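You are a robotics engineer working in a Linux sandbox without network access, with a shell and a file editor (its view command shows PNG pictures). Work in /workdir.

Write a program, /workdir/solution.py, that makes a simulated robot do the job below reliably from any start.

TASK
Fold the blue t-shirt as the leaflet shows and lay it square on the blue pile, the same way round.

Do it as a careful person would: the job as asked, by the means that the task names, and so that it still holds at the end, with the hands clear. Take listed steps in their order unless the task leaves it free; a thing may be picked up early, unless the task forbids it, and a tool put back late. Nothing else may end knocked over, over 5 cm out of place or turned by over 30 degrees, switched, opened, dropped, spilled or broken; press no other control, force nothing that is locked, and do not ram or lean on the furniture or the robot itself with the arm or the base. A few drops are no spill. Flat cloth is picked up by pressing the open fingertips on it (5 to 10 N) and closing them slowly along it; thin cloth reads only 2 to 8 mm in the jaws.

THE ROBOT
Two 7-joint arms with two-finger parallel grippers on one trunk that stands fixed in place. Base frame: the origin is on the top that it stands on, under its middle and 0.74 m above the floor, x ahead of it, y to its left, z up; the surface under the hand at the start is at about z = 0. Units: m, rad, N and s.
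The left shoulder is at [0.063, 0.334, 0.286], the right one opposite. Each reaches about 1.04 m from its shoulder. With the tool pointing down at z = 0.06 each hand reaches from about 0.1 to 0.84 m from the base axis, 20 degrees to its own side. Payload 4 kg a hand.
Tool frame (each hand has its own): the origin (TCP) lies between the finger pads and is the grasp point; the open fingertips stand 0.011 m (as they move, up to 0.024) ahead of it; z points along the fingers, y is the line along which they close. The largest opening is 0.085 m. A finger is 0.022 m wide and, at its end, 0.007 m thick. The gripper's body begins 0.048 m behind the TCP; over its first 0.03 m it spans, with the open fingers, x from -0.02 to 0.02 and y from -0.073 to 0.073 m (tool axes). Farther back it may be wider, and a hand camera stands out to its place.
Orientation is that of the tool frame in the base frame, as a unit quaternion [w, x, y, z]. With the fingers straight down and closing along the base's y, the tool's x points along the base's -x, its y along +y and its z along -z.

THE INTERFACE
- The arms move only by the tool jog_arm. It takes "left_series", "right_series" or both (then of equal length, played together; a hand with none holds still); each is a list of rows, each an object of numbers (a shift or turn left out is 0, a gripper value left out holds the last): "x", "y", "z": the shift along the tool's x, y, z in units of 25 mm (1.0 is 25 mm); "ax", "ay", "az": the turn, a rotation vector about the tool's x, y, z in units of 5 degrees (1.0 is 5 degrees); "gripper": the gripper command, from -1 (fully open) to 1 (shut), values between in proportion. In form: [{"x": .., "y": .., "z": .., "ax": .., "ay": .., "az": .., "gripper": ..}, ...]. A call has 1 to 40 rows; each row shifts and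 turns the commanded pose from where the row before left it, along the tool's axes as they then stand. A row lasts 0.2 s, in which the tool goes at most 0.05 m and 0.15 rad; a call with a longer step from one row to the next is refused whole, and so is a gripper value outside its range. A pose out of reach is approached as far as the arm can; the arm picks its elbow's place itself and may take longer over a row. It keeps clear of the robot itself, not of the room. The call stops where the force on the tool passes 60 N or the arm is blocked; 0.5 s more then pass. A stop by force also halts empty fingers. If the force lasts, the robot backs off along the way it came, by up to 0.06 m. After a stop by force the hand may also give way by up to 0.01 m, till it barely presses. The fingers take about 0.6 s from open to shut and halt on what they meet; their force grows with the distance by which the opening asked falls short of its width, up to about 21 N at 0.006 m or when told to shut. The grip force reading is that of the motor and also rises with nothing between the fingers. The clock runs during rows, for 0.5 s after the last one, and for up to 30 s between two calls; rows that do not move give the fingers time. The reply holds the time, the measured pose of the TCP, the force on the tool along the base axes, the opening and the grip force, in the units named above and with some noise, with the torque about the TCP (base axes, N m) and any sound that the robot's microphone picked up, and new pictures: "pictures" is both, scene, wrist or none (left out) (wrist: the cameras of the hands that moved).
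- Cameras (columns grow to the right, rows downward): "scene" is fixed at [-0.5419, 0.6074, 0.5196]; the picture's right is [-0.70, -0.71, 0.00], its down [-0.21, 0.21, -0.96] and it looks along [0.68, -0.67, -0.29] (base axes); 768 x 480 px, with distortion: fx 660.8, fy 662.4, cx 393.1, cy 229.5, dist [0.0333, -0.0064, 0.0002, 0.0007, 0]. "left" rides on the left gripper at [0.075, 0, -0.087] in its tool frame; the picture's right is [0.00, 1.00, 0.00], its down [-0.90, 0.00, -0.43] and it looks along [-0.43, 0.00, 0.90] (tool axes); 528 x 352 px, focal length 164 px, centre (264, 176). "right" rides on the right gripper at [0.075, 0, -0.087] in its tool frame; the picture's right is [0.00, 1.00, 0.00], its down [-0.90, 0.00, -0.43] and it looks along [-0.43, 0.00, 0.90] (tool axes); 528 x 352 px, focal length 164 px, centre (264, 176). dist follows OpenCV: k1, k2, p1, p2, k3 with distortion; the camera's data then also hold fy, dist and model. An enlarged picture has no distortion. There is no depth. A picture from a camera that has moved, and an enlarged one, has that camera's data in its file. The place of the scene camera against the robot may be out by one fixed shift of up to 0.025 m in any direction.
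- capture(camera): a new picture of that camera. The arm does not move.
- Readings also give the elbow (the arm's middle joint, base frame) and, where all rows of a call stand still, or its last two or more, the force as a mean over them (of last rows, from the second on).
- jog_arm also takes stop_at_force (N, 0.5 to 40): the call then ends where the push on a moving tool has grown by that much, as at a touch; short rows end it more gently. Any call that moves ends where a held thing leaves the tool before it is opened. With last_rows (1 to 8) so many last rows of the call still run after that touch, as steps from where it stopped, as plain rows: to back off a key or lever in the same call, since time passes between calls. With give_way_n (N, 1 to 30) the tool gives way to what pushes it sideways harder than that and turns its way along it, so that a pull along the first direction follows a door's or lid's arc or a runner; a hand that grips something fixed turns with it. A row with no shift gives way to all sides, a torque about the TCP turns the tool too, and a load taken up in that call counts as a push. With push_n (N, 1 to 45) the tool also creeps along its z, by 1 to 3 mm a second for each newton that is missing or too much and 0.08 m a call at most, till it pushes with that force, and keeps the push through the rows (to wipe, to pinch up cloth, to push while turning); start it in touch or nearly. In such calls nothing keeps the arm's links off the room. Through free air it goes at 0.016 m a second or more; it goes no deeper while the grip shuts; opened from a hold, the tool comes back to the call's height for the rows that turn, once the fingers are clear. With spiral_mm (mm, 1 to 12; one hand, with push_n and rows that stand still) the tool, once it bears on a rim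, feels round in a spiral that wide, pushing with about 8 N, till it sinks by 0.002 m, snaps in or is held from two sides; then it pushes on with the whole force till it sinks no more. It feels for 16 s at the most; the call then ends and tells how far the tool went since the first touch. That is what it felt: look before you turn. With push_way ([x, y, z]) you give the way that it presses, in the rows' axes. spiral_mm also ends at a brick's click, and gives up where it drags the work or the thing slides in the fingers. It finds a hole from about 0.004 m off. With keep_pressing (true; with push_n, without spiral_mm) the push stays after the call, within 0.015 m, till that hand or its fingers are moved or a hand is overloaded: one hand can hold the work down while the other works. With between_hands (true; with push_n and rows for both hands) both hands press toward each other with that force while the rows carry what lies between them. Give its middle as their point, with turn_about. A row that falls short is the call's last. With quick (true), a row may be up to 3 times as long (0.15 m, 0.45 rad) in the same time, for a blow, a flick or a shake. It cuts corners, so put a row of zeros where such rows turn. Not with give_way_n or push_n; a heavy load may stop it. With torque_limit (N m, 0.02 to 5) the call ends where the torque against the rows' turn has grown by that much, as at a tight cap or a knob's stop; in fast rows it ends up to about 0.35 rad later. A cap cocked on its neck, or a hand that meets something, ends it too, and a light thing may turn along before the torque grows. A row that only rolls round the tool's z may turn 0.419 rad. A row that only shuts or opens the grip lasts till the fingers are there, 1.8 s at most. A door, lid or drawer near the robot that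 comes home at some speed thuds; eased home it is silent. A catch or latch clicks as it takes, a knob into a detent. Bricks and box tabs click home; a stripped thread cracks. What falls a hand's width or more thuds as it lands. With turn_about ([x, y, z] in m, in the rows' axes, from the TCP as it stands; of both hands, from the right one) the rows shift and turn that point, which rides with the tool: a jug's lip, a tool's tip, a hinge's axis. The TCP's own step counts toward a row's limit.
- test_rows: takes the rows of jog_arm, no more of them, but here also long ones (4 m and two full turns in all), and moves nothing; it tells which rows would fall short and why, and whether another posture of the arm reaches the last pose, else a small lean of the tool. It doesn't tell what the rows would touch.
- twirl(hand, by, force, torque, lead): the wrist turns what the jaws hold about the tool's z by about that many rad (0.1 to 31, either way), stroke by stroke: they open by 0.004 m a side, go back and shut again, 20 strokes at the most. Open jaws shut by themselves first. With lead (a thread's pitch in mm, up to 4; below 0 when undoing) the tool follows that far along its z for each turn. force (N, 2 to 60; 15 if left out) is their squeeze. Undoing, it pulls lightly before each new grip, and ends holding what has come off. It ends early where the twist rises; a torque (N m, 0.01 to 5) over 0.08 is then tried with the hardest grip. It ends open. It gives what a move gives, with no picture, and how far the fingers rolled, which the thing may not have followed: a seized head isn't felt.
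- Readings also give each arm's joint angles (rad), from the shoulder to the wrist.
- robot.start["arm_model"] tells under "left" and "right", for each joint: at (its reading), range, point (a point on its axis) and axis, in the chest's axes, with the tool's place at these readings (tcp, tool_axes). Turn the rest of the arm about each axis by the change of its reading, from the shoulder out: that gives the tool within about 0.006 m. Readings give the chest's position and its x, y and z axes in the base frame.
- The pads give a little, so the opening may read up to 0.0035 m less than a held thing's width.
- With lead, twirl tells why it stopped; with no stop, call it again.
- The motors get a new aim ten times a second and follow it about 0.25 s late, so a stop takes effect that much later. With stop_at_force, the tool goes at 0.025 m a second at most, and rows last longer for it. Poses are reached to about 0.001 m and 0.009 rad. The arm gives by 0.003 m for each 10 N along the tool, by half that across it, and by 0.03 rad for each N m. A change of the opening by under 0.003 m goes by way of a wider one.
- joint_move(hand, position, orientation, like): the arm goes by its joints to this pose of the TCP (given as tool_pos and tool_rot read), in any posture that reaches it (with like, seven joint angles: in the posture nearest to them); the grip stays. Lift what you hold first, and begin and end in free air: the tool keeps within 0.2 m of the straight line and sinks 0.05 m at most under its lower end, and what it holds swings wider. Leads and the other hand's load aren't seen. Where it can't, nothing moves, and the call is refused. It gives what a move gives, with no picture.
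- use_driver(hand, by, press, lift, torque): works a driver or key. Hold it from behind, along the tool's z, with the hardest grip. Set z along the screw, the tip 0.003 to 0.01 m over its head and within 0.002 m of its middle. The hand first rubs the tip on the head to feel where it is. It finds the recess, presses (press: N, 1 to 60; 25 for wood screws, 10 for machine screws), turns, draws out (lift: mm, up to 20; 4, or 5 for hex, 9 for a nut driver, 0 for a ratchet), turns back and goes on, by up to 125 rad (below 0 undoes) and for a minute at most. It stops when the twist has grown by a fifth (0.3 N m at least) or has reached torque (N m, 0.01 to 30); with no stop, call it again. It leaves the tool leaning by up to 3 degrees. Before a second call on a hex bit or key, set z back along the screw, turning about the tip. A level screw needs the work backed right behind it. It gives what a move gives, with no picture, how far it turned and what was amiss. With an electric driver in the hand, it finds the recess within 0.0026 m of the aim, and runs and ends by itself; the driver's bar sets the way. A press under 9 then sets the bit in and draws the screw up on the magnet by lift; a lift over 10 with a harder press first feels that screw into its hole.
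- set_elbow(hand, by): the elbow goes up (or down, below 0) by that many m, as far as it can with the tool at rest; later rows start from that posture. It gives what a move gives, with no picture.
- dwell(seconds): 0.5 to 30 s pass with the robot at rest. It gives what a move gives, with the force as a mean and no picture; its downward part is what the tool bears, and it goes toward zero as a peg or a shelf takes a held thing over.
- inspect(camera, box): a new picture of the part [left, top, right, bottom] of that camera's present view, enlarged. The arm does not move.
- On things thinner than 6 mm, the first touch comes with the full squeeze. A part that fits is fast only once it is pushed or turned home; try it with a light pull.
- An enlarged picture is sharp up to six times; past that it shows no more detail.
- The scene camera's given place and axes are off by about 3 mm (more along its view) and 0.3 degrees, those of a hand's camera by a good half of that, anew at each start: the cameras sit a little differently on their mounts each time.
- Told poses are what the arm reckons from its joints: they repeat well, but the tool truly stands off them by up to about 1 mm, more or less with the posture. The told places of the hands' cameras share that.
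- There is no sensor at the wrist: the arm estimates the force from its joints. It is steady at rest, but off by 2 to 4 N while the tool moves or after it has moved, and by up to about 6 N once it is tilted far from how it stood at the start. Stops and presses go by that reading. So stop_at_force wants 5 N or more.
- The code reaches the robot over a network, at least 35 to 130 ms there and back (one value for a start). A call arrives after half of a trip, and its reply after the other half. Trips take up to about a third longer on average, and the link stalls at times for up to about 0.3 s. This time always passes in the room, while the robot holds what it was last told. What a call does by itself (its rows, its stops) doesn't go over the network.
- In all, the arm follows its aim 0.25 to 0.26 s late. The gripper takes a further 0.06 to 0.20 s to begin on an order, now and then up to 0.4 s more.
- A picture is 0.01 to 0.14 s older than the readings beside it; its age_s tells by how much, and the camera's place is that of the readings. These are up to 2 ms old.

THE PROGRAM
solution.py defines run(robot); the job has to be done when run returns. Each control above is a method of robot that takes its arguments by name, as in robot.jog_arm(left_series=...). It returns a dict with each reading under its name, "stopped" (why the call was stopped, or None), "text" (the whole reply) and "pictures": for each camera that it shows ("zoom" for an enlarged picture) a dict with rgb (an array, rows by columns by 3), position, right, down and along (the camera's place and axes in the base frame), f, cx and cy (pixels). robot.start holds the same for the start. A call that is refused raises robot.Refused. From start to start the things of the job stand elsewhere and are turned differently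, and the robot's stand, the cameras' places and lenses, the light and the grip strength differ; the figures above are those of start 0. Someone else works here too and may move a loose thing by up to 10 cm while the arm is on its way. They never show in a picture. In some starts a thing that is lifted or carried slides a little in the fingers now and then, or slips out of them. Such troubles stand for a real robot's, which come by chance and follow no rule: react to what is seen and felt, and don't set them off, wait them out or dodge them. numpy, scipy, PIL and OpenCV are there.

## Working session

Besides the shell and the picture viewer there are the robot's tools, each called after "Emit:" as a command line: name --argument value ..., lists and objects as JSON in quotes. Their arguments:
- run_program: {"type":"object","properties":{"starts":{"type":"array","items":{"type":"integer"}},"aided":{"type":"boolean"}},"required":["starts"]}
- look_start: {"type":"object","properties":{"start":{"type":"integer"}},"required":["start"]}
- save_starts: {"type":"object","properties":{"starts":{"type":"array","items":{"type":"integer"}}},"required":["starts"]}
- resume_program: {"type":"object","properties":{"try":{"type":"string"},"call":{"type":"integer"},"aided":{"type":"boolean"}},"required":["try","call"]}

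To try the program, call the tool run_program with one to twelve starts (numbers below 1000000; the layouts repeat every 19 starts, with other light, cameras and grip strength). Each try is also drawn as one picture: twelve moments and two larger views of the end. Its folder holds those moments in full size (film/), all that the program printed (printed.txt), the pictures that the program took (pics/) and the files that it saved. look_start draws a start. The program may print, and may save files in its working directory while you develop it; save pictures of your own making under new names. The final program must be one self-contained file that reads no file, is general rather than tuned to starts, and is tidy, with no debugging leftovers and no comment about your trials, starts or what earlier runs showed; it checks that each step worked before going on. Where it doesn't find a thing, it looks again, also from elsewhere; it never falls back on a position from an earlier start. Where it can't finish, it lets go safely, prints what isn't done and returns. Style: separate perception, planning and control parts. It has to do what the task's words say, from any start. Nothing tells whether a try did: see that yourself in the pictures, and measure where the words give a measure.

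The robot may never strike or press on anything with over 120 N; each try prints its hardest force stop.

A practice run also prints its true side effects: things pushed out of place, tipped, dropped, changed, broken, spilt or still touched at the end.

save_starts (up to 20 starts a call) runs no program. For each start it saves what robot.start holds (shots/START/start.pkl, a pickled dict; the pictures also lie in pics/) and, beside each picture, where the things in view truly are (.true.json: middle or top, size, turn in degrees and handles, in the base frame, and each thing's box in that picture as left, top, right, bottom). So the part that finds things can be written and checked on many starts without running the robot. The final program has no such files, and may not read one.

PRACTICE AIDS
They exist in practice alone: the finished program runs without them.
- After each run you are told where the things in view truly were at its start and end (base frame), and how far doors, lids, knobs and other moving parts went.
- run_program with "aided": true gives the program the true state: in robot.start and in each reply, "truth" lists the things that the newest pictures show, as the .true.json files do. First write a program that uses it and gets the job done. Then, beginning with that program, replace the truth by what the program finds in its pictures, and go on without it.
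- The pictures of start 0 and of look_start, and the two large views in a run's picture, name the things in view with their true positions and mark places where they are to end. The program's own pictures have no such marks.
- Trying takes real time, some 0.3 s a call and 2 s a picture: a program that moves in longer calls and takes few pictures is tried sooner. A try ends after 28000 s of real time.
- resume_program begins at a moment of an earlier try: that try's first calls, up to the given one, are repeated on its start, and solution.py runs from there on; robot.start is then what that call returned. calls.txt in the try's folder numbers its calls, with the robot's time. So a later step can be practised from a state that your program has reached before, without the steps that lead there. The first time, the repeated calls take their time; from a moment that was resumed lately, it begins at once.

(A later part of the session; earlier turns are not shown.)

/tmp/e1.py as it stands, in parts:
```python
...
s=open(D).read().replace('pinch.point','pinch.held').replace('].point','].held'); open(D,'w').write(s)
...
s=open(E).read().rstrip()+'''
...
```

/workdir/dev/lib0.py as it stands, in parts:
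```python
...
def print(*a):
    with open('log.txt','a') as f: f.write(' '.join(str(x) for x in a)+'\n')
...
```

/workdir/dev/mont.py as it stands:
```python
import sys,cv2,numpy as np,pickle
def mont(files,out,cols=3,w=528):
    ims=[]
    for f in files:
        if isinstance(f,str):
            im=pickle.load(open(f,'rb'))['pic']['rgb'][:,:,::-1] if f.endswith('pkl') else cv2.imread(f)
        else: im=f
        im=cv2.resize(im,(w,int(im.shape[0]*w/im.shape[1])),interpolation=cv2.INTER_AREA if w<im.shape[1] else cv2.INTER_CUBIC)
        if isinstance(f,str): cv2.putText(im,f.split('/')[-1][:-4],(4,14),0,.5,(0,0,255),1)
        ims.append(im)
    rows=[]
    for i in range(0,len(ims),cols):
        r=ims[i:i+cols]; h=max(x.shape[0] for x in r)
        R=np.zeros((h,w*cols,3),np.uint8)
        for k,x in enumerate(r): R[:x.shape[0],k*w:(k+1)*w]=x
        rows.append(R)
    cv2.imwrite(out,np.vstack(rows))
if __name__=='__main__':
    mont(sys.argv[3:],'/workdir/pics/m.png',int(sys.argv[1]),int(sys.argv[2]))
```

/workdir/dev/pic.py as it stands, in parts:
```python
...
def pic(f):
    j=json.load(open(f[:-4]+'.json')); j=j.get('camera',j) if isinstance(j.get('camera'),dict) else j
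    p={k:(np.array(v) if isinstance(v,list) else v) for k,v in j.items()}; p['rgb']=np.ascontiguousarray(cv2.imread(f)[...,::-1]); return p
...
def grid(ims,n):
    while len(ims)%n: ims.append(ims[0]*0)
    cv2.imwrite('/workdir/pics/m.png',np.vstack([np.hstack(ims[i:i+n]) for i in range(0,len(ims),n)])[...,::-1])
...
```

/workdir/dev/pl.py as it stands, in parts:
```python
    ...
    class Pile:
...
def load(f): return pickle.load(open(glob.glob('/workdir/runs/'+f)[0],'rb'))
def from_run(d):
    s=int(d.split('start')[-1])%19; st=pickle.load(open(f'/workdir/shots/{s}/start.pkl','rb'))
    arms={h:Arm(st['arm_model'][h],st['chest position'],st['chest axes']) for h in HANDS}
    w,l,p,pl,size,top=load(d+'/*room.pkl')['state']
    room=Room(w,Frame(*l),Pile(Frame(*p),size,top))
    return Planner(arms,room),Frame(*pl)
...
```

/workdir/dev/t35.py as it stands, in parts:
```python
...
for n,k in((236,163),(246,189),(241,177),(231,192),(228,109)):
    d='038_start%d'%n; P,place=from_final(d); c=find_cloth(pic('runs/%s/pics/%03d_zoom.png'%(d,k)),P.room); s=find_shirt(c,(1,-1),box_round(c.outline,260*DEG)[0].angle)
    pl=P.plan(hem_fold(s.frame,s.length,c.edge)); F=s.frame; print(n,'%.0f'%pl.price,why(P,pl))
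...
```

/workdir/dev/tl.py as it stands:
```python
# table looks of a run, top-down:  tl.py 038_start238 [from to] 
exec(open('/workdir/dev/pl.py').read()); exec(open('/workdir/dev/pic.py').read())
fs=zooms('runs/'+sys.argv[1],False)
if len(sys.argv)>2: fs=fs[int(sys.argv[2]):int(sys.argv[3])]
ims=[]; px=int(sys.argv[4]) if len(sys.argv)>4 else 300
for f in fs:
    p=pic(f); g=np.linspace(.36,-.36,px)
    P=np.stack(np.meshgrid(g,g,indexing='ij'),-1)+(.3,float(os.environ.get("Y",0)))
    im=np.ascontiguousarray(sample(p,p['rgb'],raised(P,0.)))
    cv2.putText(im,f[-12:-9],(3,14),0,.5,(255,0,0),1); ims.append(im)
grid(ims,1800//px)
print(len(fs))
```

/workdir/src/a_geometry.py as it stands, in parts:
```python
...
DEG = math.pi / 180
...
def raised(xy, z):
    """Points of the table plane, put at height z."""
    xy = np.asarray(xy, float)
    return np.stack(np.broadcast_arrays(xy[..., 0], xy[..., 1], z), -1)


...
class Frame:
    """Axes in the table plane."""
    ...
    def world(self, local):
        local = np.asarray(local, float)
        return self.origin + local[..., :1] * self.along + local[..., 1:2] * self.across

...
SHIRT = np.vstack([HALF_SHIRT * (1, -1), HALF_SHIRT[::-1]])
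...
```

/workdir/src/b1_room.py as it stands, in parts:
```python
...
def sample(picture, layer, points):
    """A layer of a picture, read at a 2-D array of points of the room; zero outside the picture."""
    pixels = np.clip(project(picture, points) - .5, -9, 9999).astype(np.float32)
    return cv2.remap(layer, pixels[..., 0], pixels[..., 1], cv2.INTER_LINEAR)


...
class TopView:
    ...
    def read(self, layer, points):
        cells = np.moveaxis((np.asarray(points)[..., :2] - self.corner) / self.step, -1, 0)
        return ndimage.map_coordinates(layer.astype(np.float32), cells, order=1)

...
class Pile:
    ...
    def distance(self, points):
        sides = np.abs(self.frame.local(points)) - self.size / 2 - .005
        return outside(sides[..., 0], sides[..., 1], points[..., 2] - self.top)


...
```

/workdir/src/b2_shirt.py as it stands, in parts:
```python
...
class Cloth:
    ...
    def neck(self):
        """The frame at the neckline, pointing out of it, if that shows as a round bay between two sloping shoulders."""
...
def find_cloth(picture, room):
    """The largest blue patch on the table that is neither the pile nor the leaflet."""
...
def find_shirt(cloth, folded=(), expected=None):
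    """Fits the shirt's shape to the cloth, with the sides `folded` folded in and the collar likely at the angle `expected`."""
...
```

```bash
cd /workdir && Y=-.05 python dev/tl.py 040_start283 0 18 300; sed -n 305,340p src/d_strokes.py; cat dev/pl.py
```

```text
18
class Lay(Stroke):
    """Lifts the cloth by two pinches till it hangs free, and draws it down flat with the hands going ahead of it.

    The settings are where the middle between the hands ends, how far the line between them turns, the way of the hands (1 to
    the left of the line from the first pinch to the second, -1 to its right), the detour that they make in carrying, how far
    the cloth slides once it has touched down, and how far each wrist leans ahead at the end.
    """
    RISE, CARRY, SINK = 4, 8, 7
    play = ((10, 10, 2), (20, 25, 30), (12, 18, 2))
    speed, parting, rough = .25, .02, True
    drop, floor, slide, lean, landing = SHIRT_LENGTH, 0., .08, 25 * DEG, .012
    footprint = None

    def __init__(self, pinches, span, end, ways, scales):
        self.pinches, self.span = pinches, span
        self.goal = end
        self.line = bearing(pinches[1].held - pinches[0].held)
        starts = [[0, 0, wrap(end.angle - way * math.pi / 2 - self.line) + lap, way, 0, 0, self.slide, self.lean, self.lean]
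                  for way in ways for lap in (0, -2 * math.pi, 2 * math.pi)]
        self.starts = np.array([start for start in starts if abs(start[2]) < 240 * DEG])
        self.scales = np.r_[scales, 0, .12, .12, .025, .3, .3]
        self.phases = np.r_[np.linspace(0, 1, self.RISE + 1), np.ones(self.CARRY), np.linspace(1, 2, self.SINK + 1)[1:]]

    def end(self, settings):
        angle = self.line + settings[..., 2] + settings[..., 3] * math.pi / 2
        return Frame(self.goal.world(settings[..., None, :2]), angle[..., None])

    def descent(self):
        """Marks of the way down: the step, the way still to go, the height, and the shares of the slide and the span."""
        return [(0, self.drop + .02, self.drop + .02, 1, 1), (1, self.drop - .045, self.drop - .03, 1, 1),
                (self.SINK - 1, .04, self.landing + .008, 0, 1), (self.SINK, 0, self.landing, 0, .97)]

    def tracks(self, settings):
        def ramp(before, count):
            return np.clip((np.arange(len(self.phases)) - before) / count, 0, 1)

import sys,pickle,time
sys.path.insert(0,'/workdir/dev')
import glob
exec(''.join(open(f).read() for f in sorted(glob.glob('/workdir/src/[a-y]*_*.py'))))
from lay import things
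from mont import mont
np.set_printoptions(precision=3,suppress=True,linewidth=160)
if 'Pile' not in globals():
    @dataclass
    class Pile:
        frame:Frame
        size:np.ndarray
        top:float
def log(*a): pass
def keep(*a,**k): pass
A_={0:.62,3:.6,7:.62,10:.65,11:.6}
def setup(s):
    st=pickle.load(open(f'/workdir/shots/{s}/start.pkl','rb'))
    arms={h:Arm(st['arm_model'][h],st['chest position'],st['chest axes']) for h in HANDS}
    T=things(s); l=T['leaflet']; p=T.get('folded blue t-shirt',dict(centre=[.061,-.564],yaw=-99))
    a=(l['yaw']+90)*DEG
    room=Room([(heading(0.),A_[s])] if s in A_ else [(heading(45*DEG),.445)],Frame(np.array(l['centre'][:2])-heading(a)*.0965,a),Pile(Frame(np.array(p['centre'][:2]),(p['yaw']+90)*DEG),np.array([.229,.189]),.062))
    n=-left_of(room.walls[0][0]); room.walls.append((n,room.pile.frame.origin@n+.22))
    return st,arms,room
def desc(pl):
    out=[]
    for h in HANDS:
        P=pl.poses[h]; tl=lambda R:round(math.degrees(math.acos(-R[2,2])))
        out.append('%s@%s yaw%4d tilt %s'%(h[0],pl.pinches[h].point,bearing(P[0][1][:,0])/DEG,[tl(P[i][1]) for i in(1,len(P)//2,-2)]))
    return 'cost %6.1f strain %.2f '%(pl.cost,pl.strain)+' '.join(out)+' '+str(pl.settings)
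def side(F,sg,ws=.2):
    inw=-sg*F.across
    return Fold([edge_pinch(F.world((.025,sg*.15)),inw),edge_pinch(F.world((.31,sg*ws)),inw)],Frame(F.world((0,sg*.092)),bearing(inw)),25*DEG,.012,.004)
def hem(F):
    return Fold([edge_pinch(F.world((0,sg*.07)),F.along) for sg in(-1,1)],Frame(F.world((.205,0)),F.angle),35*DEG,.025,.004)
def over(F,pile):
    ps=[edge_pinch(F.world((.415,sg*.07)),-F.along) for sg in(-1,1)]
    end=Frame(pile.frame.world((.08,0)),pile.frame.angle)
    return Lay(ps,.145,.2,[Lay.start(ps,end,1)],[.008,.008,.04],None,.062,30*DEG,.02)
def why(P,pl):
    out=[];c={}
    for h in HANDS:
        q=pl.postures[h];a=P.arms[h];c[h]=a.spheres(q);g=P.room.gaps(c[h])
        names=['trunk']+['wall%d'%i for i in range(len(P.room.walls))]+['leaf','pile','table']
        for n,x in zip(names,g):
            if x.min()<.021: out.append('%s:%s%.0f@%d'%(h[0],n,x.min()*1000,x.argmin()))
        j=a.room_in_joints(q)
        for k in range(7):
            if j[:,k].min()<.085: out.append('%s:q%d %.2f@%d'%(h[0],k+1,j[:,k].min(),j[:,k].argmin()))
        s=np.array([a.stretch(*p) for p in pl.poses[h]])
        if s.max()>.98: out.append('%s:far%.3f@%d'%(h[0],s.max(),s.argmax()))
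    b=between(c['left'],c['right'])
    if b.min()<.021: out.append('arms%.0f@%d'%(b.min()*1000,b.argmin()))
    return ' '.join(out)
def load(f): return pickle.load(open(glob.glob('/workdir/runs/'+f)[0],'rb'))
def from_run(d):
    s=int(d.split('start')[-1])%19; st=pickle.load(open(f'/workdir/shots/{s}/start.pkl','rb'))
    arms={h:Arm(st['arm_model'][h],st['chest position'],st['chest axes']) for h in HANDS}
    w,l,p,pl,size,top=load(d+'/*room.pkl')['state']
    room=Room(w,Frame(*l),Pile(Frame(*p),size,top))
    return Planner(arms,room),Frame(*pl)
def qs(d): return {c:dict(zip(HANDS,map(np.array,q))) for c,q in map(eval,open('/workdir/runs/%s/q.txt'%d))}
def state(P,q):
    out=[];c={}
    for h in HANDS:
        a=P.arms[h];c[h]=a.spheres(q[h]);g=P.room.gaps(c[h]); p,R=a.pose(q[h])
        out.append('%s q%s p%s tilt%d '%(h[0],np.round(q[h],1).tolist(),np.round(p,2).tolist(),math.degrees(math.acos(-R[2,2])))+' '.join('%s%.0f'%(n,x*1000) for n,x in zip(['trunk','w0','w1','leaf','pile','table'],g) if x<.025))
    return ' | '.join(out).replace(', ',',')+' arms%.0f'%(1000*between(c['left'],c['right']))
def body_at(P,q):
    b=Body.__new__(Body); b.arms,b.room,b.planner=P.arms,P.room,P; b.reading={h+'_joint angles':q[h] for h in HANDS}; return b
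def route(P,q,g=None):
    b=body_at(P,q); t=time.time()
    try: r=b.route(g or b.reaching(REST))
    except Trouble: return 'NONE(%.0fs)'%(time.time()-t)
    cur=dict(q); tot=0
    for h,p in r: tot+=np.abs(p-cur[h]).max(); cur[h]=p
    return '%s(%.1frad,%.1fs)'%(''.join(h[0] for h,_ in r),tot,time.time()-t)
```

View /workdir/pics/m.png

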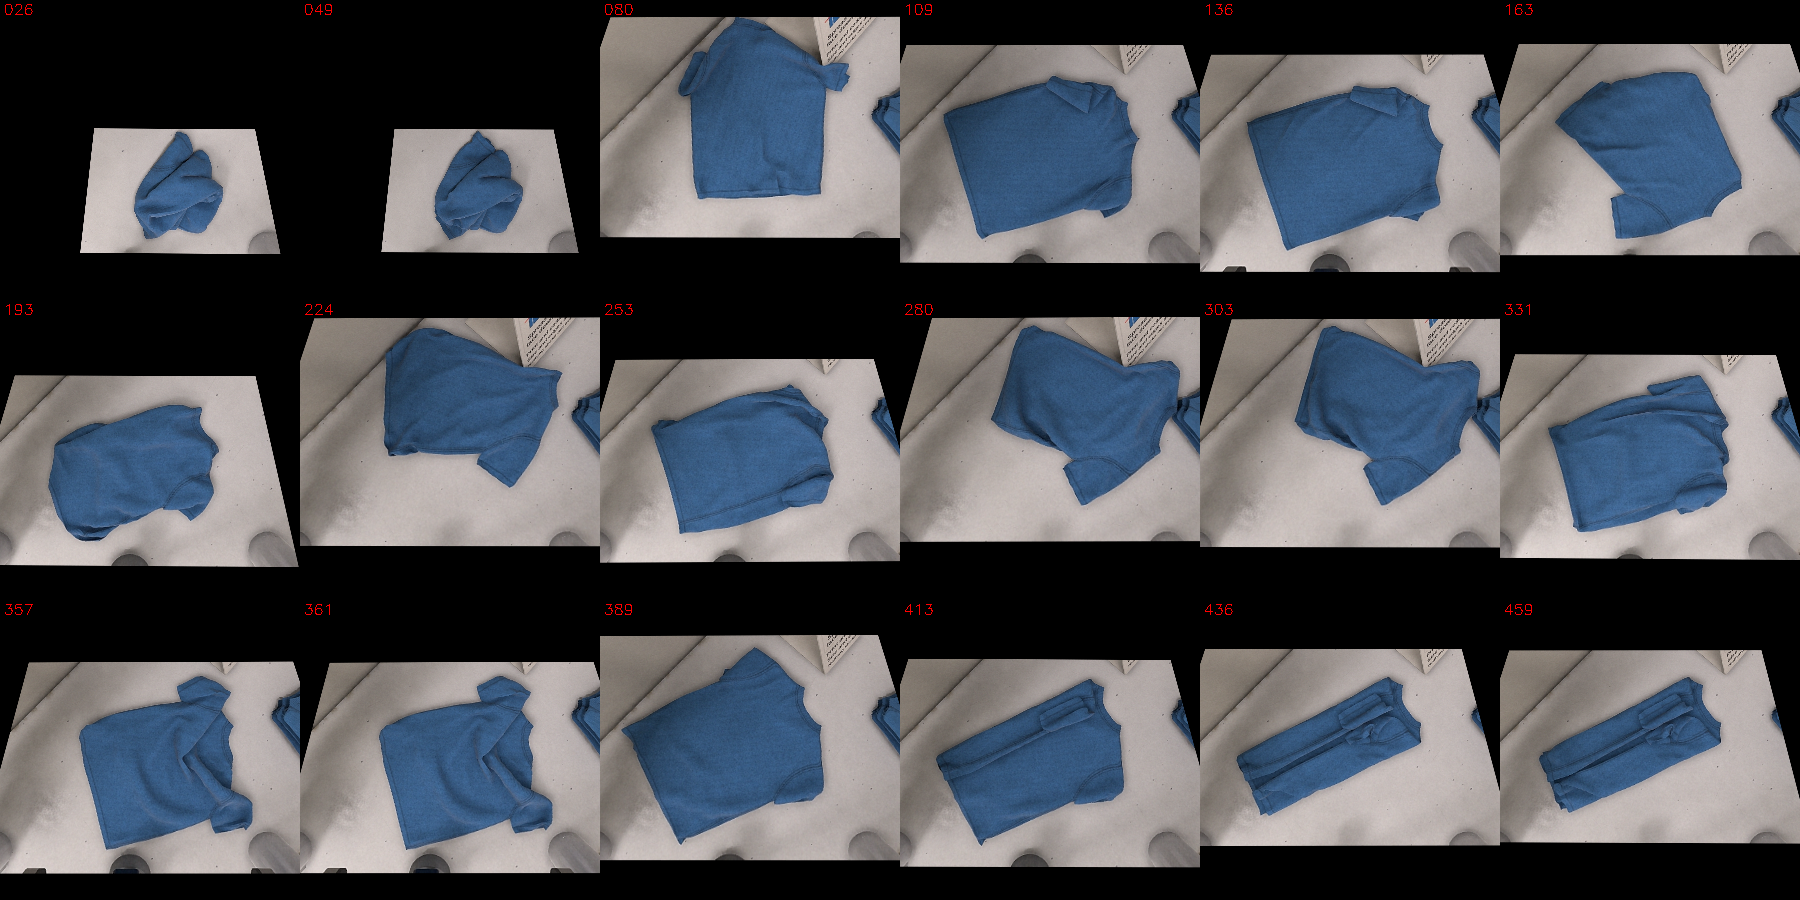

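```bash
cd /workdir && cat > dev/t40.py <<'E'
exec(open('/workdir/dev/pl.py').read()); exec(open('/workdir/dev/pic.py').read())
rows=[]
for f in sorted(glob.glob('runs/0[34]*/*room.pkl')):
    d=f.split('/')[1]; n=int(d.split('start')[1])
    try: st=pickle.load(open(f,'rb'))['state']
    except Exception as e: continue
    walls,lf,pf,pl,size,top=st
    pile=Pile(Frame(*pf),size,top); pl=Frame(*pl)
    dist=lambda P: pile.distance(raised(pl.world(P),0.)).min()
    rows.append((n%19,d,round(pl.angle/DEG)%360,pl.world((.216,0)).round(2),'shirt %.3f collar %.3f touchdown %.3f'%(dist(SHIRT),dist([(.432,w) for w in(-.1,-.05,0,.05,.1)]),dist(SHIRT+(.06,0)))))
for r in sorted(rows,key=lambda r:r[:2]): print(*r)
E
python dev/t40.py | awk '{k=$1" "int(($3+2)/10); if(!(k in s)){s[k]=1; print} }'
```

```text
0 030_start57 267 [0.34 0.01] shirt 0.248 collar 0.235 touchdown 0.192
0 036_start95 287 [ 0.32 -0.01] shirt 0.222 collar 0.208 touchdown 0.171
1 030_start58 253 [ 0.27 -0.06] shirt 0.049 collar 0.049 touchdown 0.002
2 030_start59 285 [ 0.31 -0.05] shirt 0.092 collar 0.083 touchdown 0.032
3 030_start60 212 [ 0.29 -0.02] shirt 0.262 collar 0.262 touchdown 0.223
3 032_start79 302 [0.31 0.01] shirt 0.297 collar 0.303 touchdown 0.260
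3 036_start98 292 [0.31 0.01] shirt 0.294 collar 0.283 touchdown 0.246
3 038_start231 222 [0.29 0.03] shirt 0.309 collar 0.297 touchdown 0.262
3 040_start269 232 [0.3  0.06] shirt 0.350 collar 0.322 touchdown 0.294
4 030_start61 238 [ 0.29 -0.08] shirt 0.097 collar 0.160 touchdown 0.069
5 032_start81 287 [ 0.28 -0.03] shirt 0.068 collar 0.068 touchdown 0.008
5 037_start119 277 [ 0.27 -0.05] shirt 0.072 collar 0.042 touchdown 0.026
6 030_start63 283 [ 0.32 -0.07] shirt 0.057 collar 0.056 touchdown -0.001
7 030_start64 226 [0.34 0.05] shirt 0.274 collar 0.250 touchdown 0.219
7 036_start102 236 [0.33 0.07] shirt 0.285 collar 0.264 touchdown 0.233
7 037_start121 296 [0.35 0.  ] shirt 0.221 collar 0.229 touchdown 0.187
8 030_start65 298 [ 0.27 -0.25] shirt 0.043 collar 0.015 touchdown -0.009
8 032_start84 258 [ 0.22 -0.04] shirt 0.219 collar 0.239 touchdown 0.171
9 032_start85 252 [ 0.23 -0.05] shirt 0.203 collar 0.210 touchdown 0.163
9 040_start275 302 [ 0.27 -0.25] shirt 0.020 collar 0.020 touchdown -0.040
10 030_start67 254 [0.33 0.12] shirt 0.440 collar 0.440 touchdown 0.380
10 036_start105 224 [0.3  0.05] shirt 0.363 collar 0.342 touchdown 0.311
10 037_start124 194 [0.3  0.04] shirt 0.335 collar 0.375 touchdown 0.305
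11 030_start68 262 [ 0.34 -0.02] shirt 0.270 collar 0.261 touchdown 0.211
11 036_start239 253 [0.34 0.13] shirt 0.417 collar 0.417 touchdown 0.357
12 030_start69 243 [ 0.29 -0.08] shirt 0.149 collar 0.172 touchdown 0.097
13 032_start89 258 [ 0.31 -0.09] shirt 0.043 collar 0.060 touchdown 0.018
14 030_start71 241 [ 0.26 -0.07] shirt 0.127 collar 0.181 touchdown 0.078
14 037_start128 251 [ 0.25 -0.08] shirt 0.122 collar 0.147 touchdown 0.091
15 031_start53 243 [ 0.34 -0.1 ] shirt 0.044 collar 0.028 touchdown -0.012
15 032_start72 293 [ 0.31 -0.04] shirt 0.101 collar 0.095 touchdown 0.051
15 037_start129 283 [ 0.29 -0.05] shirt 0.098 collar 0.091 touchdown 0.041
16 032_start73 282 [ 0.3  -0.05] shirt 0.064 collar 0.065 touchdown 0.011
17 032_start74 287 [ 0.29 -0.04] shirt 0.084 collar 0.083 touchdown 0.026
18 032_start75 285 [ 0.29 -0.04] shirt 0.215 collar 0.213 touchdown 0.156
18 036_start113 275 [ 0.28 -0.06] shirt 0.210 collar 0.184 touchdown 0.161
```

```bash
cd /workdir && cat dev/lk.py | head -40; cat > dev/t41.py <<'E'
exec(open('/workdir/dev/pl.py').read()); exec(open('/workdir/dev/pic.py').read())
ims=[];px=450
for a in sys.argv[1:]:
  d,*ns=a.split(':'); P,pl=from_run(d)
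  for n in ns:
    p=pic('runs/%s/pics/%03d_zoom.png'%(d,int(n))); c=find_cloth(p,P.room); s=find_shirt(c,(),None)
    g=np.linspace(.36,-.36,px); im=np.ascontiguousarray(sample(p,p['rgb'],raised(np.stack(np.meshgrid(g,g,indexing='ij'),-1)+c.middle,0.)))
    to=lambda w:np.round((.36-(np.atleast_2d(w)-c.middle)[:,::-1])/.72*(px-1)).astype(np.int32)
    cv2.polylines(im,[to(c.outline)],True,(255,255,0),1); cv2.polylines(im,[to(s.frame.world(SHIRT))],True,(255,0,0),1)
    if c.neck: cv2.arrowedLine(im,*map(tuple,to([c.neck.origin,c.neck.world((.05,0))]).tolist()),(0,255,0),2)
    if c.neck or s.hem_shows:
        for q,_ in s.shoulders: cv2.circle(im,tuple(to(q)[0].tolist()),4,(255,0,255),-1)
    if s.hem_shows:
        for q in s.hem_corners: cv2.circle(im,tuple(to(q)[0].tolist()),4,(0,255,255),-1)
    print(d,n,'neck',bool(c.neck),'hem',s.hem_shows,'med miss %.3f'%np.median(s.misses),'sh',s.shoulders_show)
    cv2.putText(im,d[-3:]+'/'+n,(3,14),0,.5,(255,0,0),1); ims.append(im)
grid(ims,4)
E
python dev/t41.py 040_start283:109:136:163:193:224:253:280:331 
```

```text
exec(open('/workdir/dev/pl.py').read()); exec(open('/workdir/dev/pic.py').read())
D=pickle.load(open('dev/looks.pkl','rb'))
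def cl(d):
    c=Cloth.__new__(Cloth); c.outline,c.inward,c.middle,c.area,c.sun_showing=d['outline'],d['inward'],d['middle'],d['area'],d['sun']; c.print=d['pr'] and Frame(*d['pr']); c.tree=cKDTree(c.outline); return c
def draw(d,s=None,txt='',pts=()):
    im=np.ascontiguousarray(d['im']).copy(); to=lambda p:tuple(int(v) for v in np.round((.3-(np.array(p)[:2]-d['middle']))[::-1]/.6*239))
    if d['t']:
        for p in d['t']['own_corners'][:2]: cv2.circle(im,to(p),3,(0,255,0),-1)
        cv2.circle(im,to(d['t']['neck']),3,(255,255,0),-1)
    if s:
        cv2.polylines(im,[np.array([to(p) for p in s.frame.world(SHIRT)])],True,(255,80,80),1)
        for p in s.hem_corners: cv2.circle(im,to(p),5,(255,0,0) if s.hem_shows else (0,0,0),1)
    for p in pts: cv2.circle(im,to(p),4,(255,0,255),2)
    cv2.putText(im,d['name']+' '+txt,(2,11),0,.4,(255,0,0),1); return im
def hemerr(d,s):
    T=np.array(d['t']['own_corners'])[:2,:2]; H=np.array(s.hem_corners)
    return min(length(T-H).max(),length(T[::-1]-H).max())
def angerr(d,s):
    T=np.array(d['t']['own_corners'])[:2,:2].mean(0); return abs(wrap(bearing(np.array(d['t']['neck'][:2])-T)-s.frame.angle))/DEG
040_start283 109 neck True hem True med miss 0.002 sh True
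040_start283 136 neck True hem False med miss 0.027 sh True
040_start283 163 neck False hem True med miss 0.006 sh False
040_start283 193 neck False hem False med miss 0.023 sh False
040_start283 224 neck False hem True med miss 0.009 sh False
040_start283 253 neck False hem True med miss 0.011 sh False
040_start283 280 neck False hem True med miss 0.007 sh False
040_start283 331 neck False hem True med miss 0.007 sh False
```

View /workdir/pics/m.png

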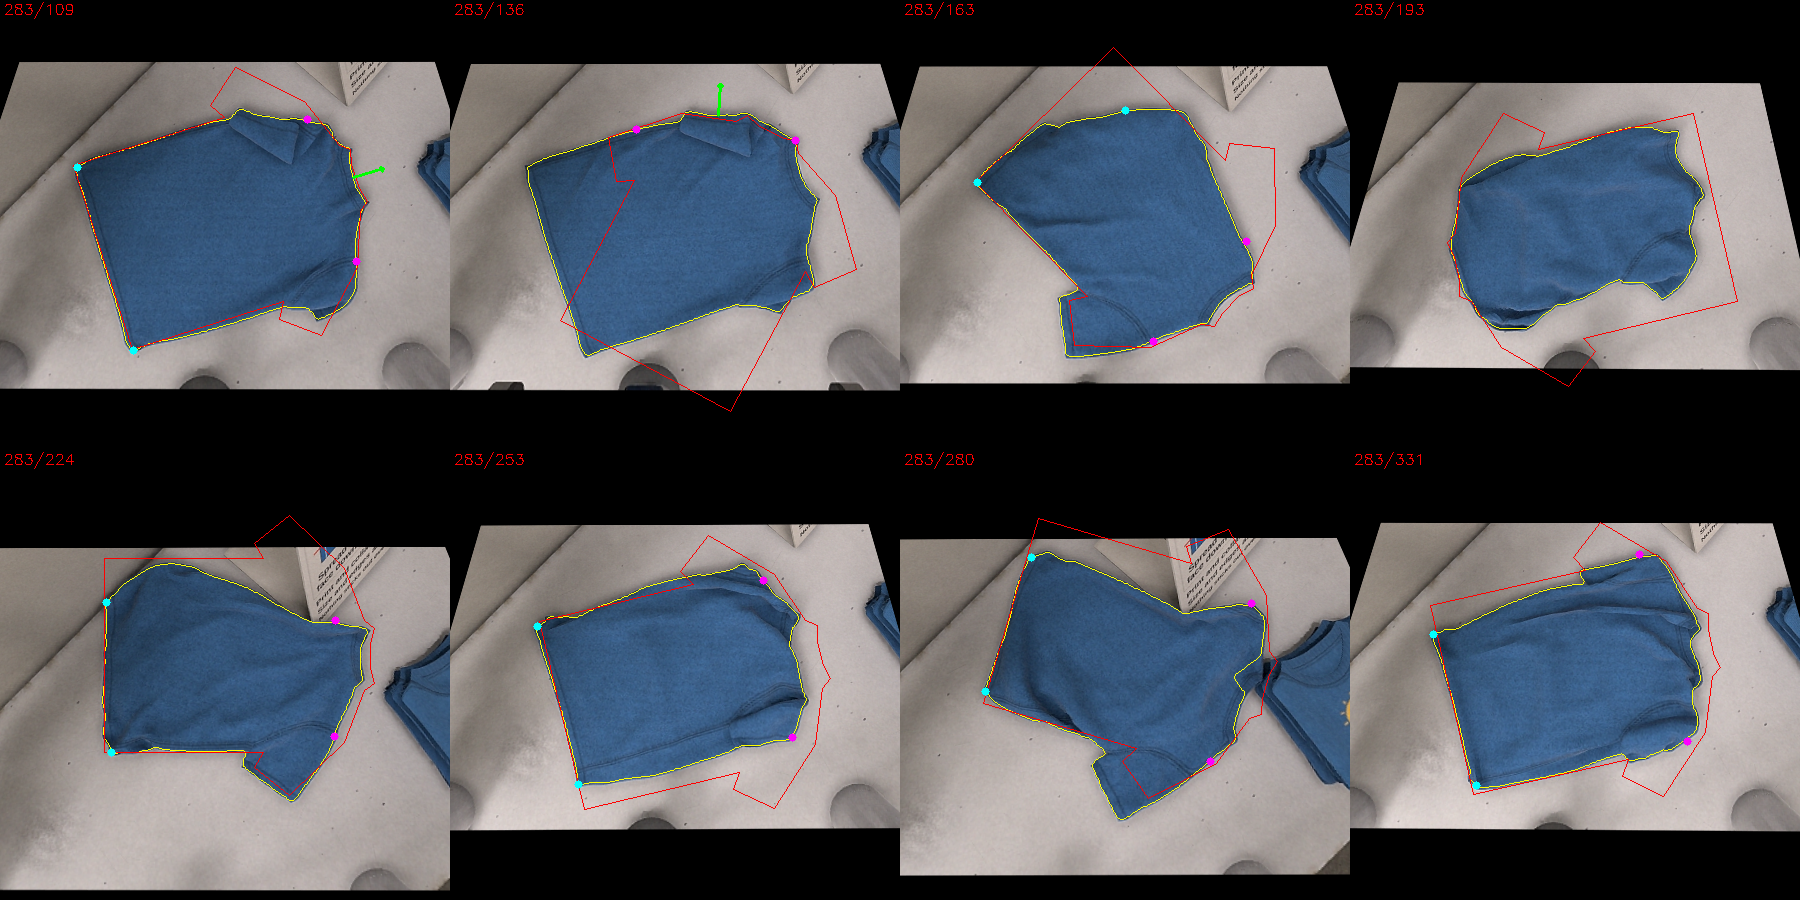

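```bash
cd /workdir && Y=-.05 python dev/tl.py 040_start284 4 10 600; grep -h "STRIP" runs/040_*/log.txt runs/039_*/log.txt| cut -c1-120; cat src/e_control.py
```

```text
6
[221 t530 r1915] STRIP 0.437 [-0.005, -0.009, -0.01, -0.015, -0.015]
[117 t299 r1068] STRIP 0.438 [0.002, 0.003, 0.002, -0.003, 0.002]
[165 t403 r1416] STRIP 0.437 [-0.007, -0.011, -0.016, -0.021, -0.02]
[114 t284 r1045] STRIP 0.435 [-0.005, -0.005, -0.01, -0.014, -0.01]
[108 t243 r1050] STRIP 0.435 [0.002, -0.001, -0.006, -0.009, -0.009]
[204 t525 r1814] STRIP 0.43 [-0.0, 0.001, -0.006, -0.009, -0.005]
[114 t294 r1150] STRIP 0.435 [-0.003, 0.001, -0.005, -0.013, -0.011]
[167 t405 r1581] STRIP 0.435 [-0.01, -0.008, -0.014, -0.022, -0.017]
[394 t882 r3111] STRIP 0.435 [-0.008, -0.011, -0.013, -0.02, -0.018]
[416 t929 r3238] STRIP 0.423 [-0.014, -0.011, -0.013, -0.019, -0.017]
[189 t468 r1738] STRIP 0.427 [-0.018, -0.02, -0.027, -0.032, -0.033]
[436 t1006 r3580] STRIP 0.438 [-0.003, 0.0, -0.0, -0.009, -0.006]
[171 t426 r1531] STRIP 0.435 [-0.001, 0.001, 0.001, -0.007, -0.008]
[117 t294 r1138] STRIP 0.435 [-0.008, -0.003, -0.007, -0.01, -0.008]
# ======================================================================================================================
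# Control
# ======================================================================================================================

WIDEST = .085
ROW_TIME, ROW_SHIFT, ROW_TURN = .2, .025, 5 * DEG


class Trouble(Exception):
    """A step did not work as it should."""


class Missed(Trouble):
    """The hands did not get hold of the cloth, or had to put it back."""


class NoWay(Missed):
    """The empty hands cannot get to where they should."""


def tip_ahead(gap):
    """How far the fingertips stand ahead of the TCP; they swing back on their links as they open."""
    return TIP - .05715 * (.9947 - math.sqrt(1 - (gap / .1143 - .103) ** 2))


class Body:
    """The robot's arms, fingers and cameras."""

    def __init__(self, robot):
        self.robot, self.reading = robot, robot.start
        self.arms = {hand: Arm(robot.start['arm_model'][hand], robot.start['chest position'], robot.start['chest axes'])
                     for hand in HANDS}
        self.room = Room()
        self.planner = Planner(self.arms, self.room)
        self.aims = {hand: self.pose(hand) for hand in HANDS}
        self.gaps = {hand: self.gap(hand) for hand in HANDS}
        self.mounts = {hand: self.mount(hand, robot.start['pictures'][hand]) for hand in HANDS}

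    @property
    def fell_short(self):
        return 'out of reach' in self.reading['text']

    def pose(self, hand):
        quaternion = np.roll(self.reading[hand + '_tool_rot'], -1)
        return np.array(self.reading[hand + '_tool_pos']), Rotation.from_quat(quaternion).as_matrix()

    def gap(self, hand):
        return self.reading[hand + '_finger_gap']

    def postures(self):
        return {hand: np.array(self.reading[hand + '_joint angles']) for hand in HANDS}

    def picture(self, hand, box=None):
        reply = self.robot.capture(camera=hand) if box is None else self.robot.inspect(camera=hand, box=box)
        return next(iter(reply['pictures'].values()))

    def close_up(self, hand, point, reach):
        """An enlarged picture of what lies within about `reach` of a point."""
        mount, (position, rotation) = self.mounts[hand], self.pose(hand)
        camera = dict(mount, **{name: rotation @ mount[name] for name in ('right', 'down', 'along')},
                      position=position + rotation @ mount['position'])
        pixels = project(camera, point + reach * raised(heading(np.arange(12) * 30 * DEG), 0.))
        whole = np.array(mount['rgb'].shape[1::-1])
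        size = whole * min((np.ptp(pixels, axis=0) / whole).max(), 1)
        corner = np.clip((pixels.min(0) + pixels.max(0) - size) / 2, 0, whole - size)
        return self.picture(hand, np.r_[corner, corner + size].astype(int).tolist())

    def mount(self, hand, picture):
        """A picture's camera data in the axes of its hand."""
        position, rotation = self.pose(hand)
        return dict(picture, **{name: picture[name] @ rotation for name in ('right', 'down', 'along')},
                    position=(picture['position'] - position) @ rotation)

    def play(self, paths, speed=.15, gaps=None):
        """Moves the hands together through lists of poses, and their fingers through like lists of `gaps`.

        Tells how many of the poses are behind them: they halt early where one falls short or loses its hold.
        """
        rows = {hand: [] for hand in paths}
        for number, poses in enumerate(zip(*paths.values())):
            legs = [(position - self.aims[hand][0], Rotation.from_matrix(self.aims[hand][1].T @ rotation).as_rotvec())
                    for hand, (position, rotation) in zip(paths, poses)]
            count = max(math.ceil(max(length(shift) / (speed * ROW_TIME), length(spin) / .14, 1)) for shift, spin in legs)
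            for hand, pose, (shift, spin) in zip(paths, poses, legs):
                gap = gaps[hand][number] if gaps else self.gaps[hand]
                for k, opening in enumerate(np.linspace(self.gaps[hand], gap, count + 1)[1:]):
                    axes = self.aims[hand][1] @ turn(spin * k / count)
                    step = np.r_[shift @ axes / ROW_SHIFT, spin / ROW_TURN] / count
                    rows[hand].append(dict(zip(('x', 'y', 'z', 'ax', 'ay', 'az'), step.tolist())))
                    if gap != self.gaps[hand]:
                        rows[hand][-1]['gripper'] = float(np.clip(1 - 2 * opening / WIDEST, -1, 1))
                self.aims[hand], self.gaps[hand] = pose, gap
        for first in range(0, max(map(len, rows.values())), 40):
            self.jog({hand: rows[hand][first:first + 40] for hand in rows})
            if self.reading['stopped'] or self.fell_short:
                self.aims.update({hand: self.pose(hand) for hand in rows})
                self.check()
                return 1 + int(np.argmin(sum(length([position for position, _ in path] - self.aims[hand][0])
                                             for hand, path in paths.items())))
        return max(map(len, paths.values()))

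    def jog(self, rows):
        try:
            self.reading = self.robot.jog_arm(**{hand + '_series': series for hand, series in rows.items()})
        except self.robot.Refused as refusal:
            self.reading = self.robot.dwell(seconds=.5)
            self.aims = {hand: self.pose(hand) for hand in HANDS}
            self.gaps = {hand: self.gap(hand) for hand in HANDS}
            raise Missed(str(refusal)) from refusal

    def check(self):
        """A move that has ended early for a lost hold is left to the caller; any other stop is trouble."""
        if self.reading['stopped'] and 'left the tool' not in self.reading['stopped']:
            raise Trouble(self.reading['stopped'])

    def set_fingers(self, gaps):
        self.play({hand: [self.aims[hand]] for hand in gaps}, gaps={hand: [gap] for hand, gap in gaps.items()})

    def feel_top(self, hand, spot, guess):
        """The height at which a hand's fingertips, let down in small steps, come to bear on something near a guess."""
        def lowered(height):
            return {hand: [(raised(spot, height + tip_ahead(.03)), start[1])]}

        start, top = self.aims[hand], guess
        if self.planner.is_free(self.postures(), lowered(guess)):
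            self.play(lowered(guess + .02), .2, {hand: [.03]})
            unloaded = self.reading[hand + '_wrist_force'][2]
            for height in guess + np.arange(.006, -.014, -.003):
                self.play(lowered(height))
                if self.reading[hand + '_wrist_force'][2] > unloaded + 4:
                    top = self.pose(hand)[0][2] - tip_ahead(.03)
                    break
            self.play({hand: lowered(top + .06)[hand] + [start]}, .2)
        return top

    def joint_move(self, hand, posture):
        """Tells whether the robot took the arm to this posture."""
        position, rotation = self.arms[hand].pose(posture)
        try:
            self.reading = self.robot.joint_move(hand=hand, position=position.tolist(), like=posture.tolist(),
                                                 orientation=np.roll(Rotation.from_matrix(rotation).as_quat(), 1).tolist())
        except self.robot.Refused:
            return False
        self.aims[hand] = self.pose(hand)
        self.check()
        return True

    def swing(self, hand, posture):
        """Takes an arm to a posture by its joints. Where the robot will not do that so near to itself, the arm is jogged."""
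        way = np.linspace(self.postures()[hand], posture, 17)[1:]
        while len(way):
            counts = {math.ceil(share * len(way)) for share in (1, .75, .5)}
            done = next((count for count in sorted(counts, reverse=True) if self.joint_move(hand, way[count - 1])), 0)
            if not done:
                done, path = 4, {hand: [self.arms[hand].pose(q) for q in way[:4]]}
                if not self.planner.is_free(self.postures(), path):
                    raise NoWay(f'the {hand} arm has no free way')
                self.play(path)
            way = way[done:]

    def route(self, goals):
        postures, resting, random = self.postures(), self.reaching(REST), np.random.default_rng(0)
        for hand, arm in self.arms.items():
            if (length(arm.spheres(goals[hand]) - arm.spheres(postures[hand])) - STRAY).max() < .01:
                goals = dict(goals, **{hand: postures[hand]})
        for effort in ((60, .03), (100, .025), (120, .016), (200, .012), (300, .012)):
            maps = [Roadmap(self.arms[hand], self.room, np.array([postures[hand], goals[hand], resting[hand]]), *effort, random)
                    for hand in HANDS]
            if route := find_route(maps):
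                return route
        raise NoWay('the arms have no free way')

    def travel(self, goals):
        """Takes the empty hands to postures, one arm at a time."""
        route = self.route(goals)
        log('travel', [hand[0] for hand, _ in route])  #D
        for hand, posture in route:
            if np.abs(posture - self.postures()[hand]).max() > .01:
                self.swing(hand, posture)

    def reaching(self, poses):
        return {hand: self.arms[hand].posture(position[None], rotation[None], np.zeros(1))[0]
                for hand, (position, rotation) in poses.items()}

    def rest(self):
        self.travel(self.reaching(REST))
        if min(self.gaps.values()) < .08:
            self.set_fingers(dict.fromkeys(HANDS, WIDEST))


class Handler:
    """Plays planned strokes."""

    def __init__(self, body):
        self.body, self.planner = body, body.planner
        self.misses, self.looked_again = 0, False

    def perform(self, plan, cloth=None):
        """Plays a plan and gives it as it was played. Where it cannot be finished, the cloth goes back the way it came."""
        if not plan or not plan.safe:
            raise NoWay('the arms have no room for the next move')
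        log('PLAN', type(plan.stroke).__name__, 'cost %.1f strain %.2f' % (plan.cost, plan.strain), plan.mode, plan.settings, [[round(math.degrees(math.acos(-plan.poses[h][i][1][2, 2]))) for i in (1, len(plan.poses[h]) // 2, -2)] for h in HANDS])  #D
        try:
            self.body.travel({hand: plan.postures[hand][0] for hand in HANDS})
            self.take_hold(plan, cloth)
        except NoWay:
            self.planner.shun(plan)
            raise
        stroke, at, last = plan.stroke, 1, len(plan.poses['left']) - 3
        if stroke.widest:
            at = self.follow(plan, at, Lay.RISE + Lay.CARRY)
            if at == Lay.RISE + Lay.CARRY:
                plan = self.stretch(plan, at)
        at = self.follow(plan, at, last, not stroke.rough)
        if at < last and (stroke.rough or self.holds(plan)):
            plan = self.planner.refit(plan, at, self.body.postures())
            log('REFIT', at, round(plan.price))  #D
            at = self.follow(plan, at, last, not stroke.rough) if plan.safe else at
        keep('held', pics=[self.body.picture(hand) for hand in plan.pinches])  #D
        if at < last:
            slipped = not self.holds(plan)
            if not slipped:
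                self.planner.shun(plan)
            self.release(plan, self.follow(plan, at, 1), 0)
            raise Missed('the cloth has slipped from the fingers' if slipped else 'an arm cannot follow its way')
        self.release(plan, last, last + 2)
        self.planner.shunned.clear()
        return plan

    def take_hold(self, plan, cloth):
        """Pinches as planned, after a last look from close by at the edges of `cloth`, and lifts a little to feel the hold.

        After a miss the fingers press harder and reach further in.
        """
        body, deeper = self.body, .006 * min(self.misses, 2)
        shifts = dict.fromkeys(plan.pinches, 0.)
        widths = {hand: pinch.gap + deeper for hand, pinch in plan.pinches.items()}

        def pose(hand, back, gap):
            position, rotation = plan.poses[hand][1]
            offset = raised((shifts[hand] + deeper - gap / 2) * plan.pinches[hand].inward, tip_ahead(gap) - TIP - deeper / 6)
            return position + offset - back * rotation[:, 2], rotation

        def come_down(*backs):
            body.play({hand: [pose(hand, back, width) for back in backs] for hand, width in widths.items()}, .2,
                      {hand: [width] * len(backs) for hand, width in widths.items()})
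            if body.fell_short:
                raise NoWay('a hand cannot get down to the cloth')

        come_down(.055)
        for hand, pinch in plan.pinches.items():
            keep('hover', pic=body.picture(hand), point=pinch.held, inward=pinch.inward, gap=pinch.gap)  #D
            shift = edge_shift(body.picture(hand), cloth, pinch.edge, pinch.inward) if cloth else 0.
            if shift is None and not self.looked_again:
                self.looked_again = True
                raise Missed('the shirt has moved')
            shifts[hand] = shift or 0.
        self.looked_again = False
        come_down(.03, .012, .004, 0)
        count = int((min(widths.values()) - .007) / .0034)
        sweeps = {hand: np.linspace(width, .007, count + 1)[1:] for hand, width in widths.items()}
        body.play({hand: [pose(hand, 0, gap) for gap in sweep] for hand, sweep in sweeps.items()}, gaps=sweeps)
        lifts = .0003, .0006, .001, .004, .014
        body.play({hand: [pose(hand, lift, .007) for lift in lifts] for hand in widths},
                  gaps=dict.fromkeys(widths, [0.] * len(lifts)))
        log('GRIP', np.array([body.gap(hand) for hand in widths]))  #D
        enough = max(.0012, plan.stroke.full_hold * (self.misses < 2))
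        self.misses = self.misses + 1 if min(map(body.gap, widths)) < enough else 0
        if self.misses:
            body.play({hand: [pose(hand, .004, .007)] for hand in widths})
            raise Missed('a pinch has not caught the cloth')

    def holds(self, plan):
        return min(map(self.body.gap, plan.pinches)) > .0007

    def follow(self, plan, at, goal, holding=False):
        """Goes through a plan's poses in short legs, each checked from the postures that the arms have truly taken.

        Gives the number of the pose at which the hands end.
        """
        body, way, halts = self.body, 1 if goal > at else -1, 0
        while at != goal and halts < 3 and (self.holds(plan) or not holding):
            paths = {hand: [plan.poses[hand][k] for k in range(at + way, goal + way, way)[:8]] for hand in plan.pinches}
            log('dev', *[np.abs(body.postures()[h] - plan.postures[h][at]).max() for h in HANDS])  #D
            if not self.planner.is_free(body.postures(), paths):
                log('REPOSTURE')  #D
                for hand in paths:
                    if length(body.aims[hand][0] - plan.poses[hand][at][0]) < .04:
                        body.joint_move(hand, plan.postures[hand][at])
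                if not self.planner.is_free(body.postures(), paths):
                    break
            at += way * body.play(paths, plan.stroke.speed)
            lag = max(length(body.pose(hand)[0] - plan.poses[hand][at][0]) for hand in paths)
            halts = halts + 1 if body.fell_short and lag > .015 else 0
        return at

    def stretch(self, plan, at):
        """The plan with the hands as far apart as the hanging cloth and the room allow."""
        span = self.feel_span(plan)
        for plan.stroke.span in np.unique(np.linspace(span, min(span, plan.stroke.span), 4))[::-1]:
            fresh = self.planner.refit(plan, at, self.body.postures())
            if fresh.price < plan.price + 40:
                break
        return fresh

    def feel_span(self, plan):
        """Moves the hands apart till the cloth pulls on them. Gives the span at which it is just taut."""
        body, pulls = self.body, []
        while True:
            tips = [body.aims[hand][0] + TIP * body.aims[hand][1][:, 2] for hand in HANDS]
            span, line = length(tips[0] - tips[1]), unit(tips[0] - tips[1])
            step = min(.022, plan.stroke.widest - span)
            paths = {hand: [(body.aims[hand][0] + sign * step / 2 * line, body.aims[hand][1])]
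                     for hand, sign in zip(HANDS, (1, -1))}
            if step < .003 or len(pulls) > 20 or not self.holds(plan) or not self.planner.is_free(body.postures(), paths):
                return span
            body.play(paths)
            pulls.append(np.subtract(body.reading['right_wrist_force'], body.reading['left_wrist_force']) @ line / 2)
            log('pull', span + step, pulls[-1])  #D
            if pulls[-1] > min(min(pulls), 2.) + 3.:
                return span + step - .028

    def release(self, plan, at, goal):
        self.body.set_fingers(dict.fromkeys(plan.pinches, plan.stroke.opening))
        if self.follow(plan, at, goal) != goal:
            self.let_go()

    def let_go(self):
        """Opens the fingers and draws back any hand that is down at the work."""
        body = self.body
        body.set_fingers(dict.fromkeys(HANDS, .04))
        for hand, (position, rotation) in list(body.aims.items()):
            paths = [{hand: [(position + shift, rotation)]} for shift in (-.08 * rotation[:, 2], .08 * UP, .04 * UP)]
            paths = [path for path in paths if position[2] < .16 and self.planner.is_free(body.postures(), path)]
            if paths:
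                body.play(paths[0])
```

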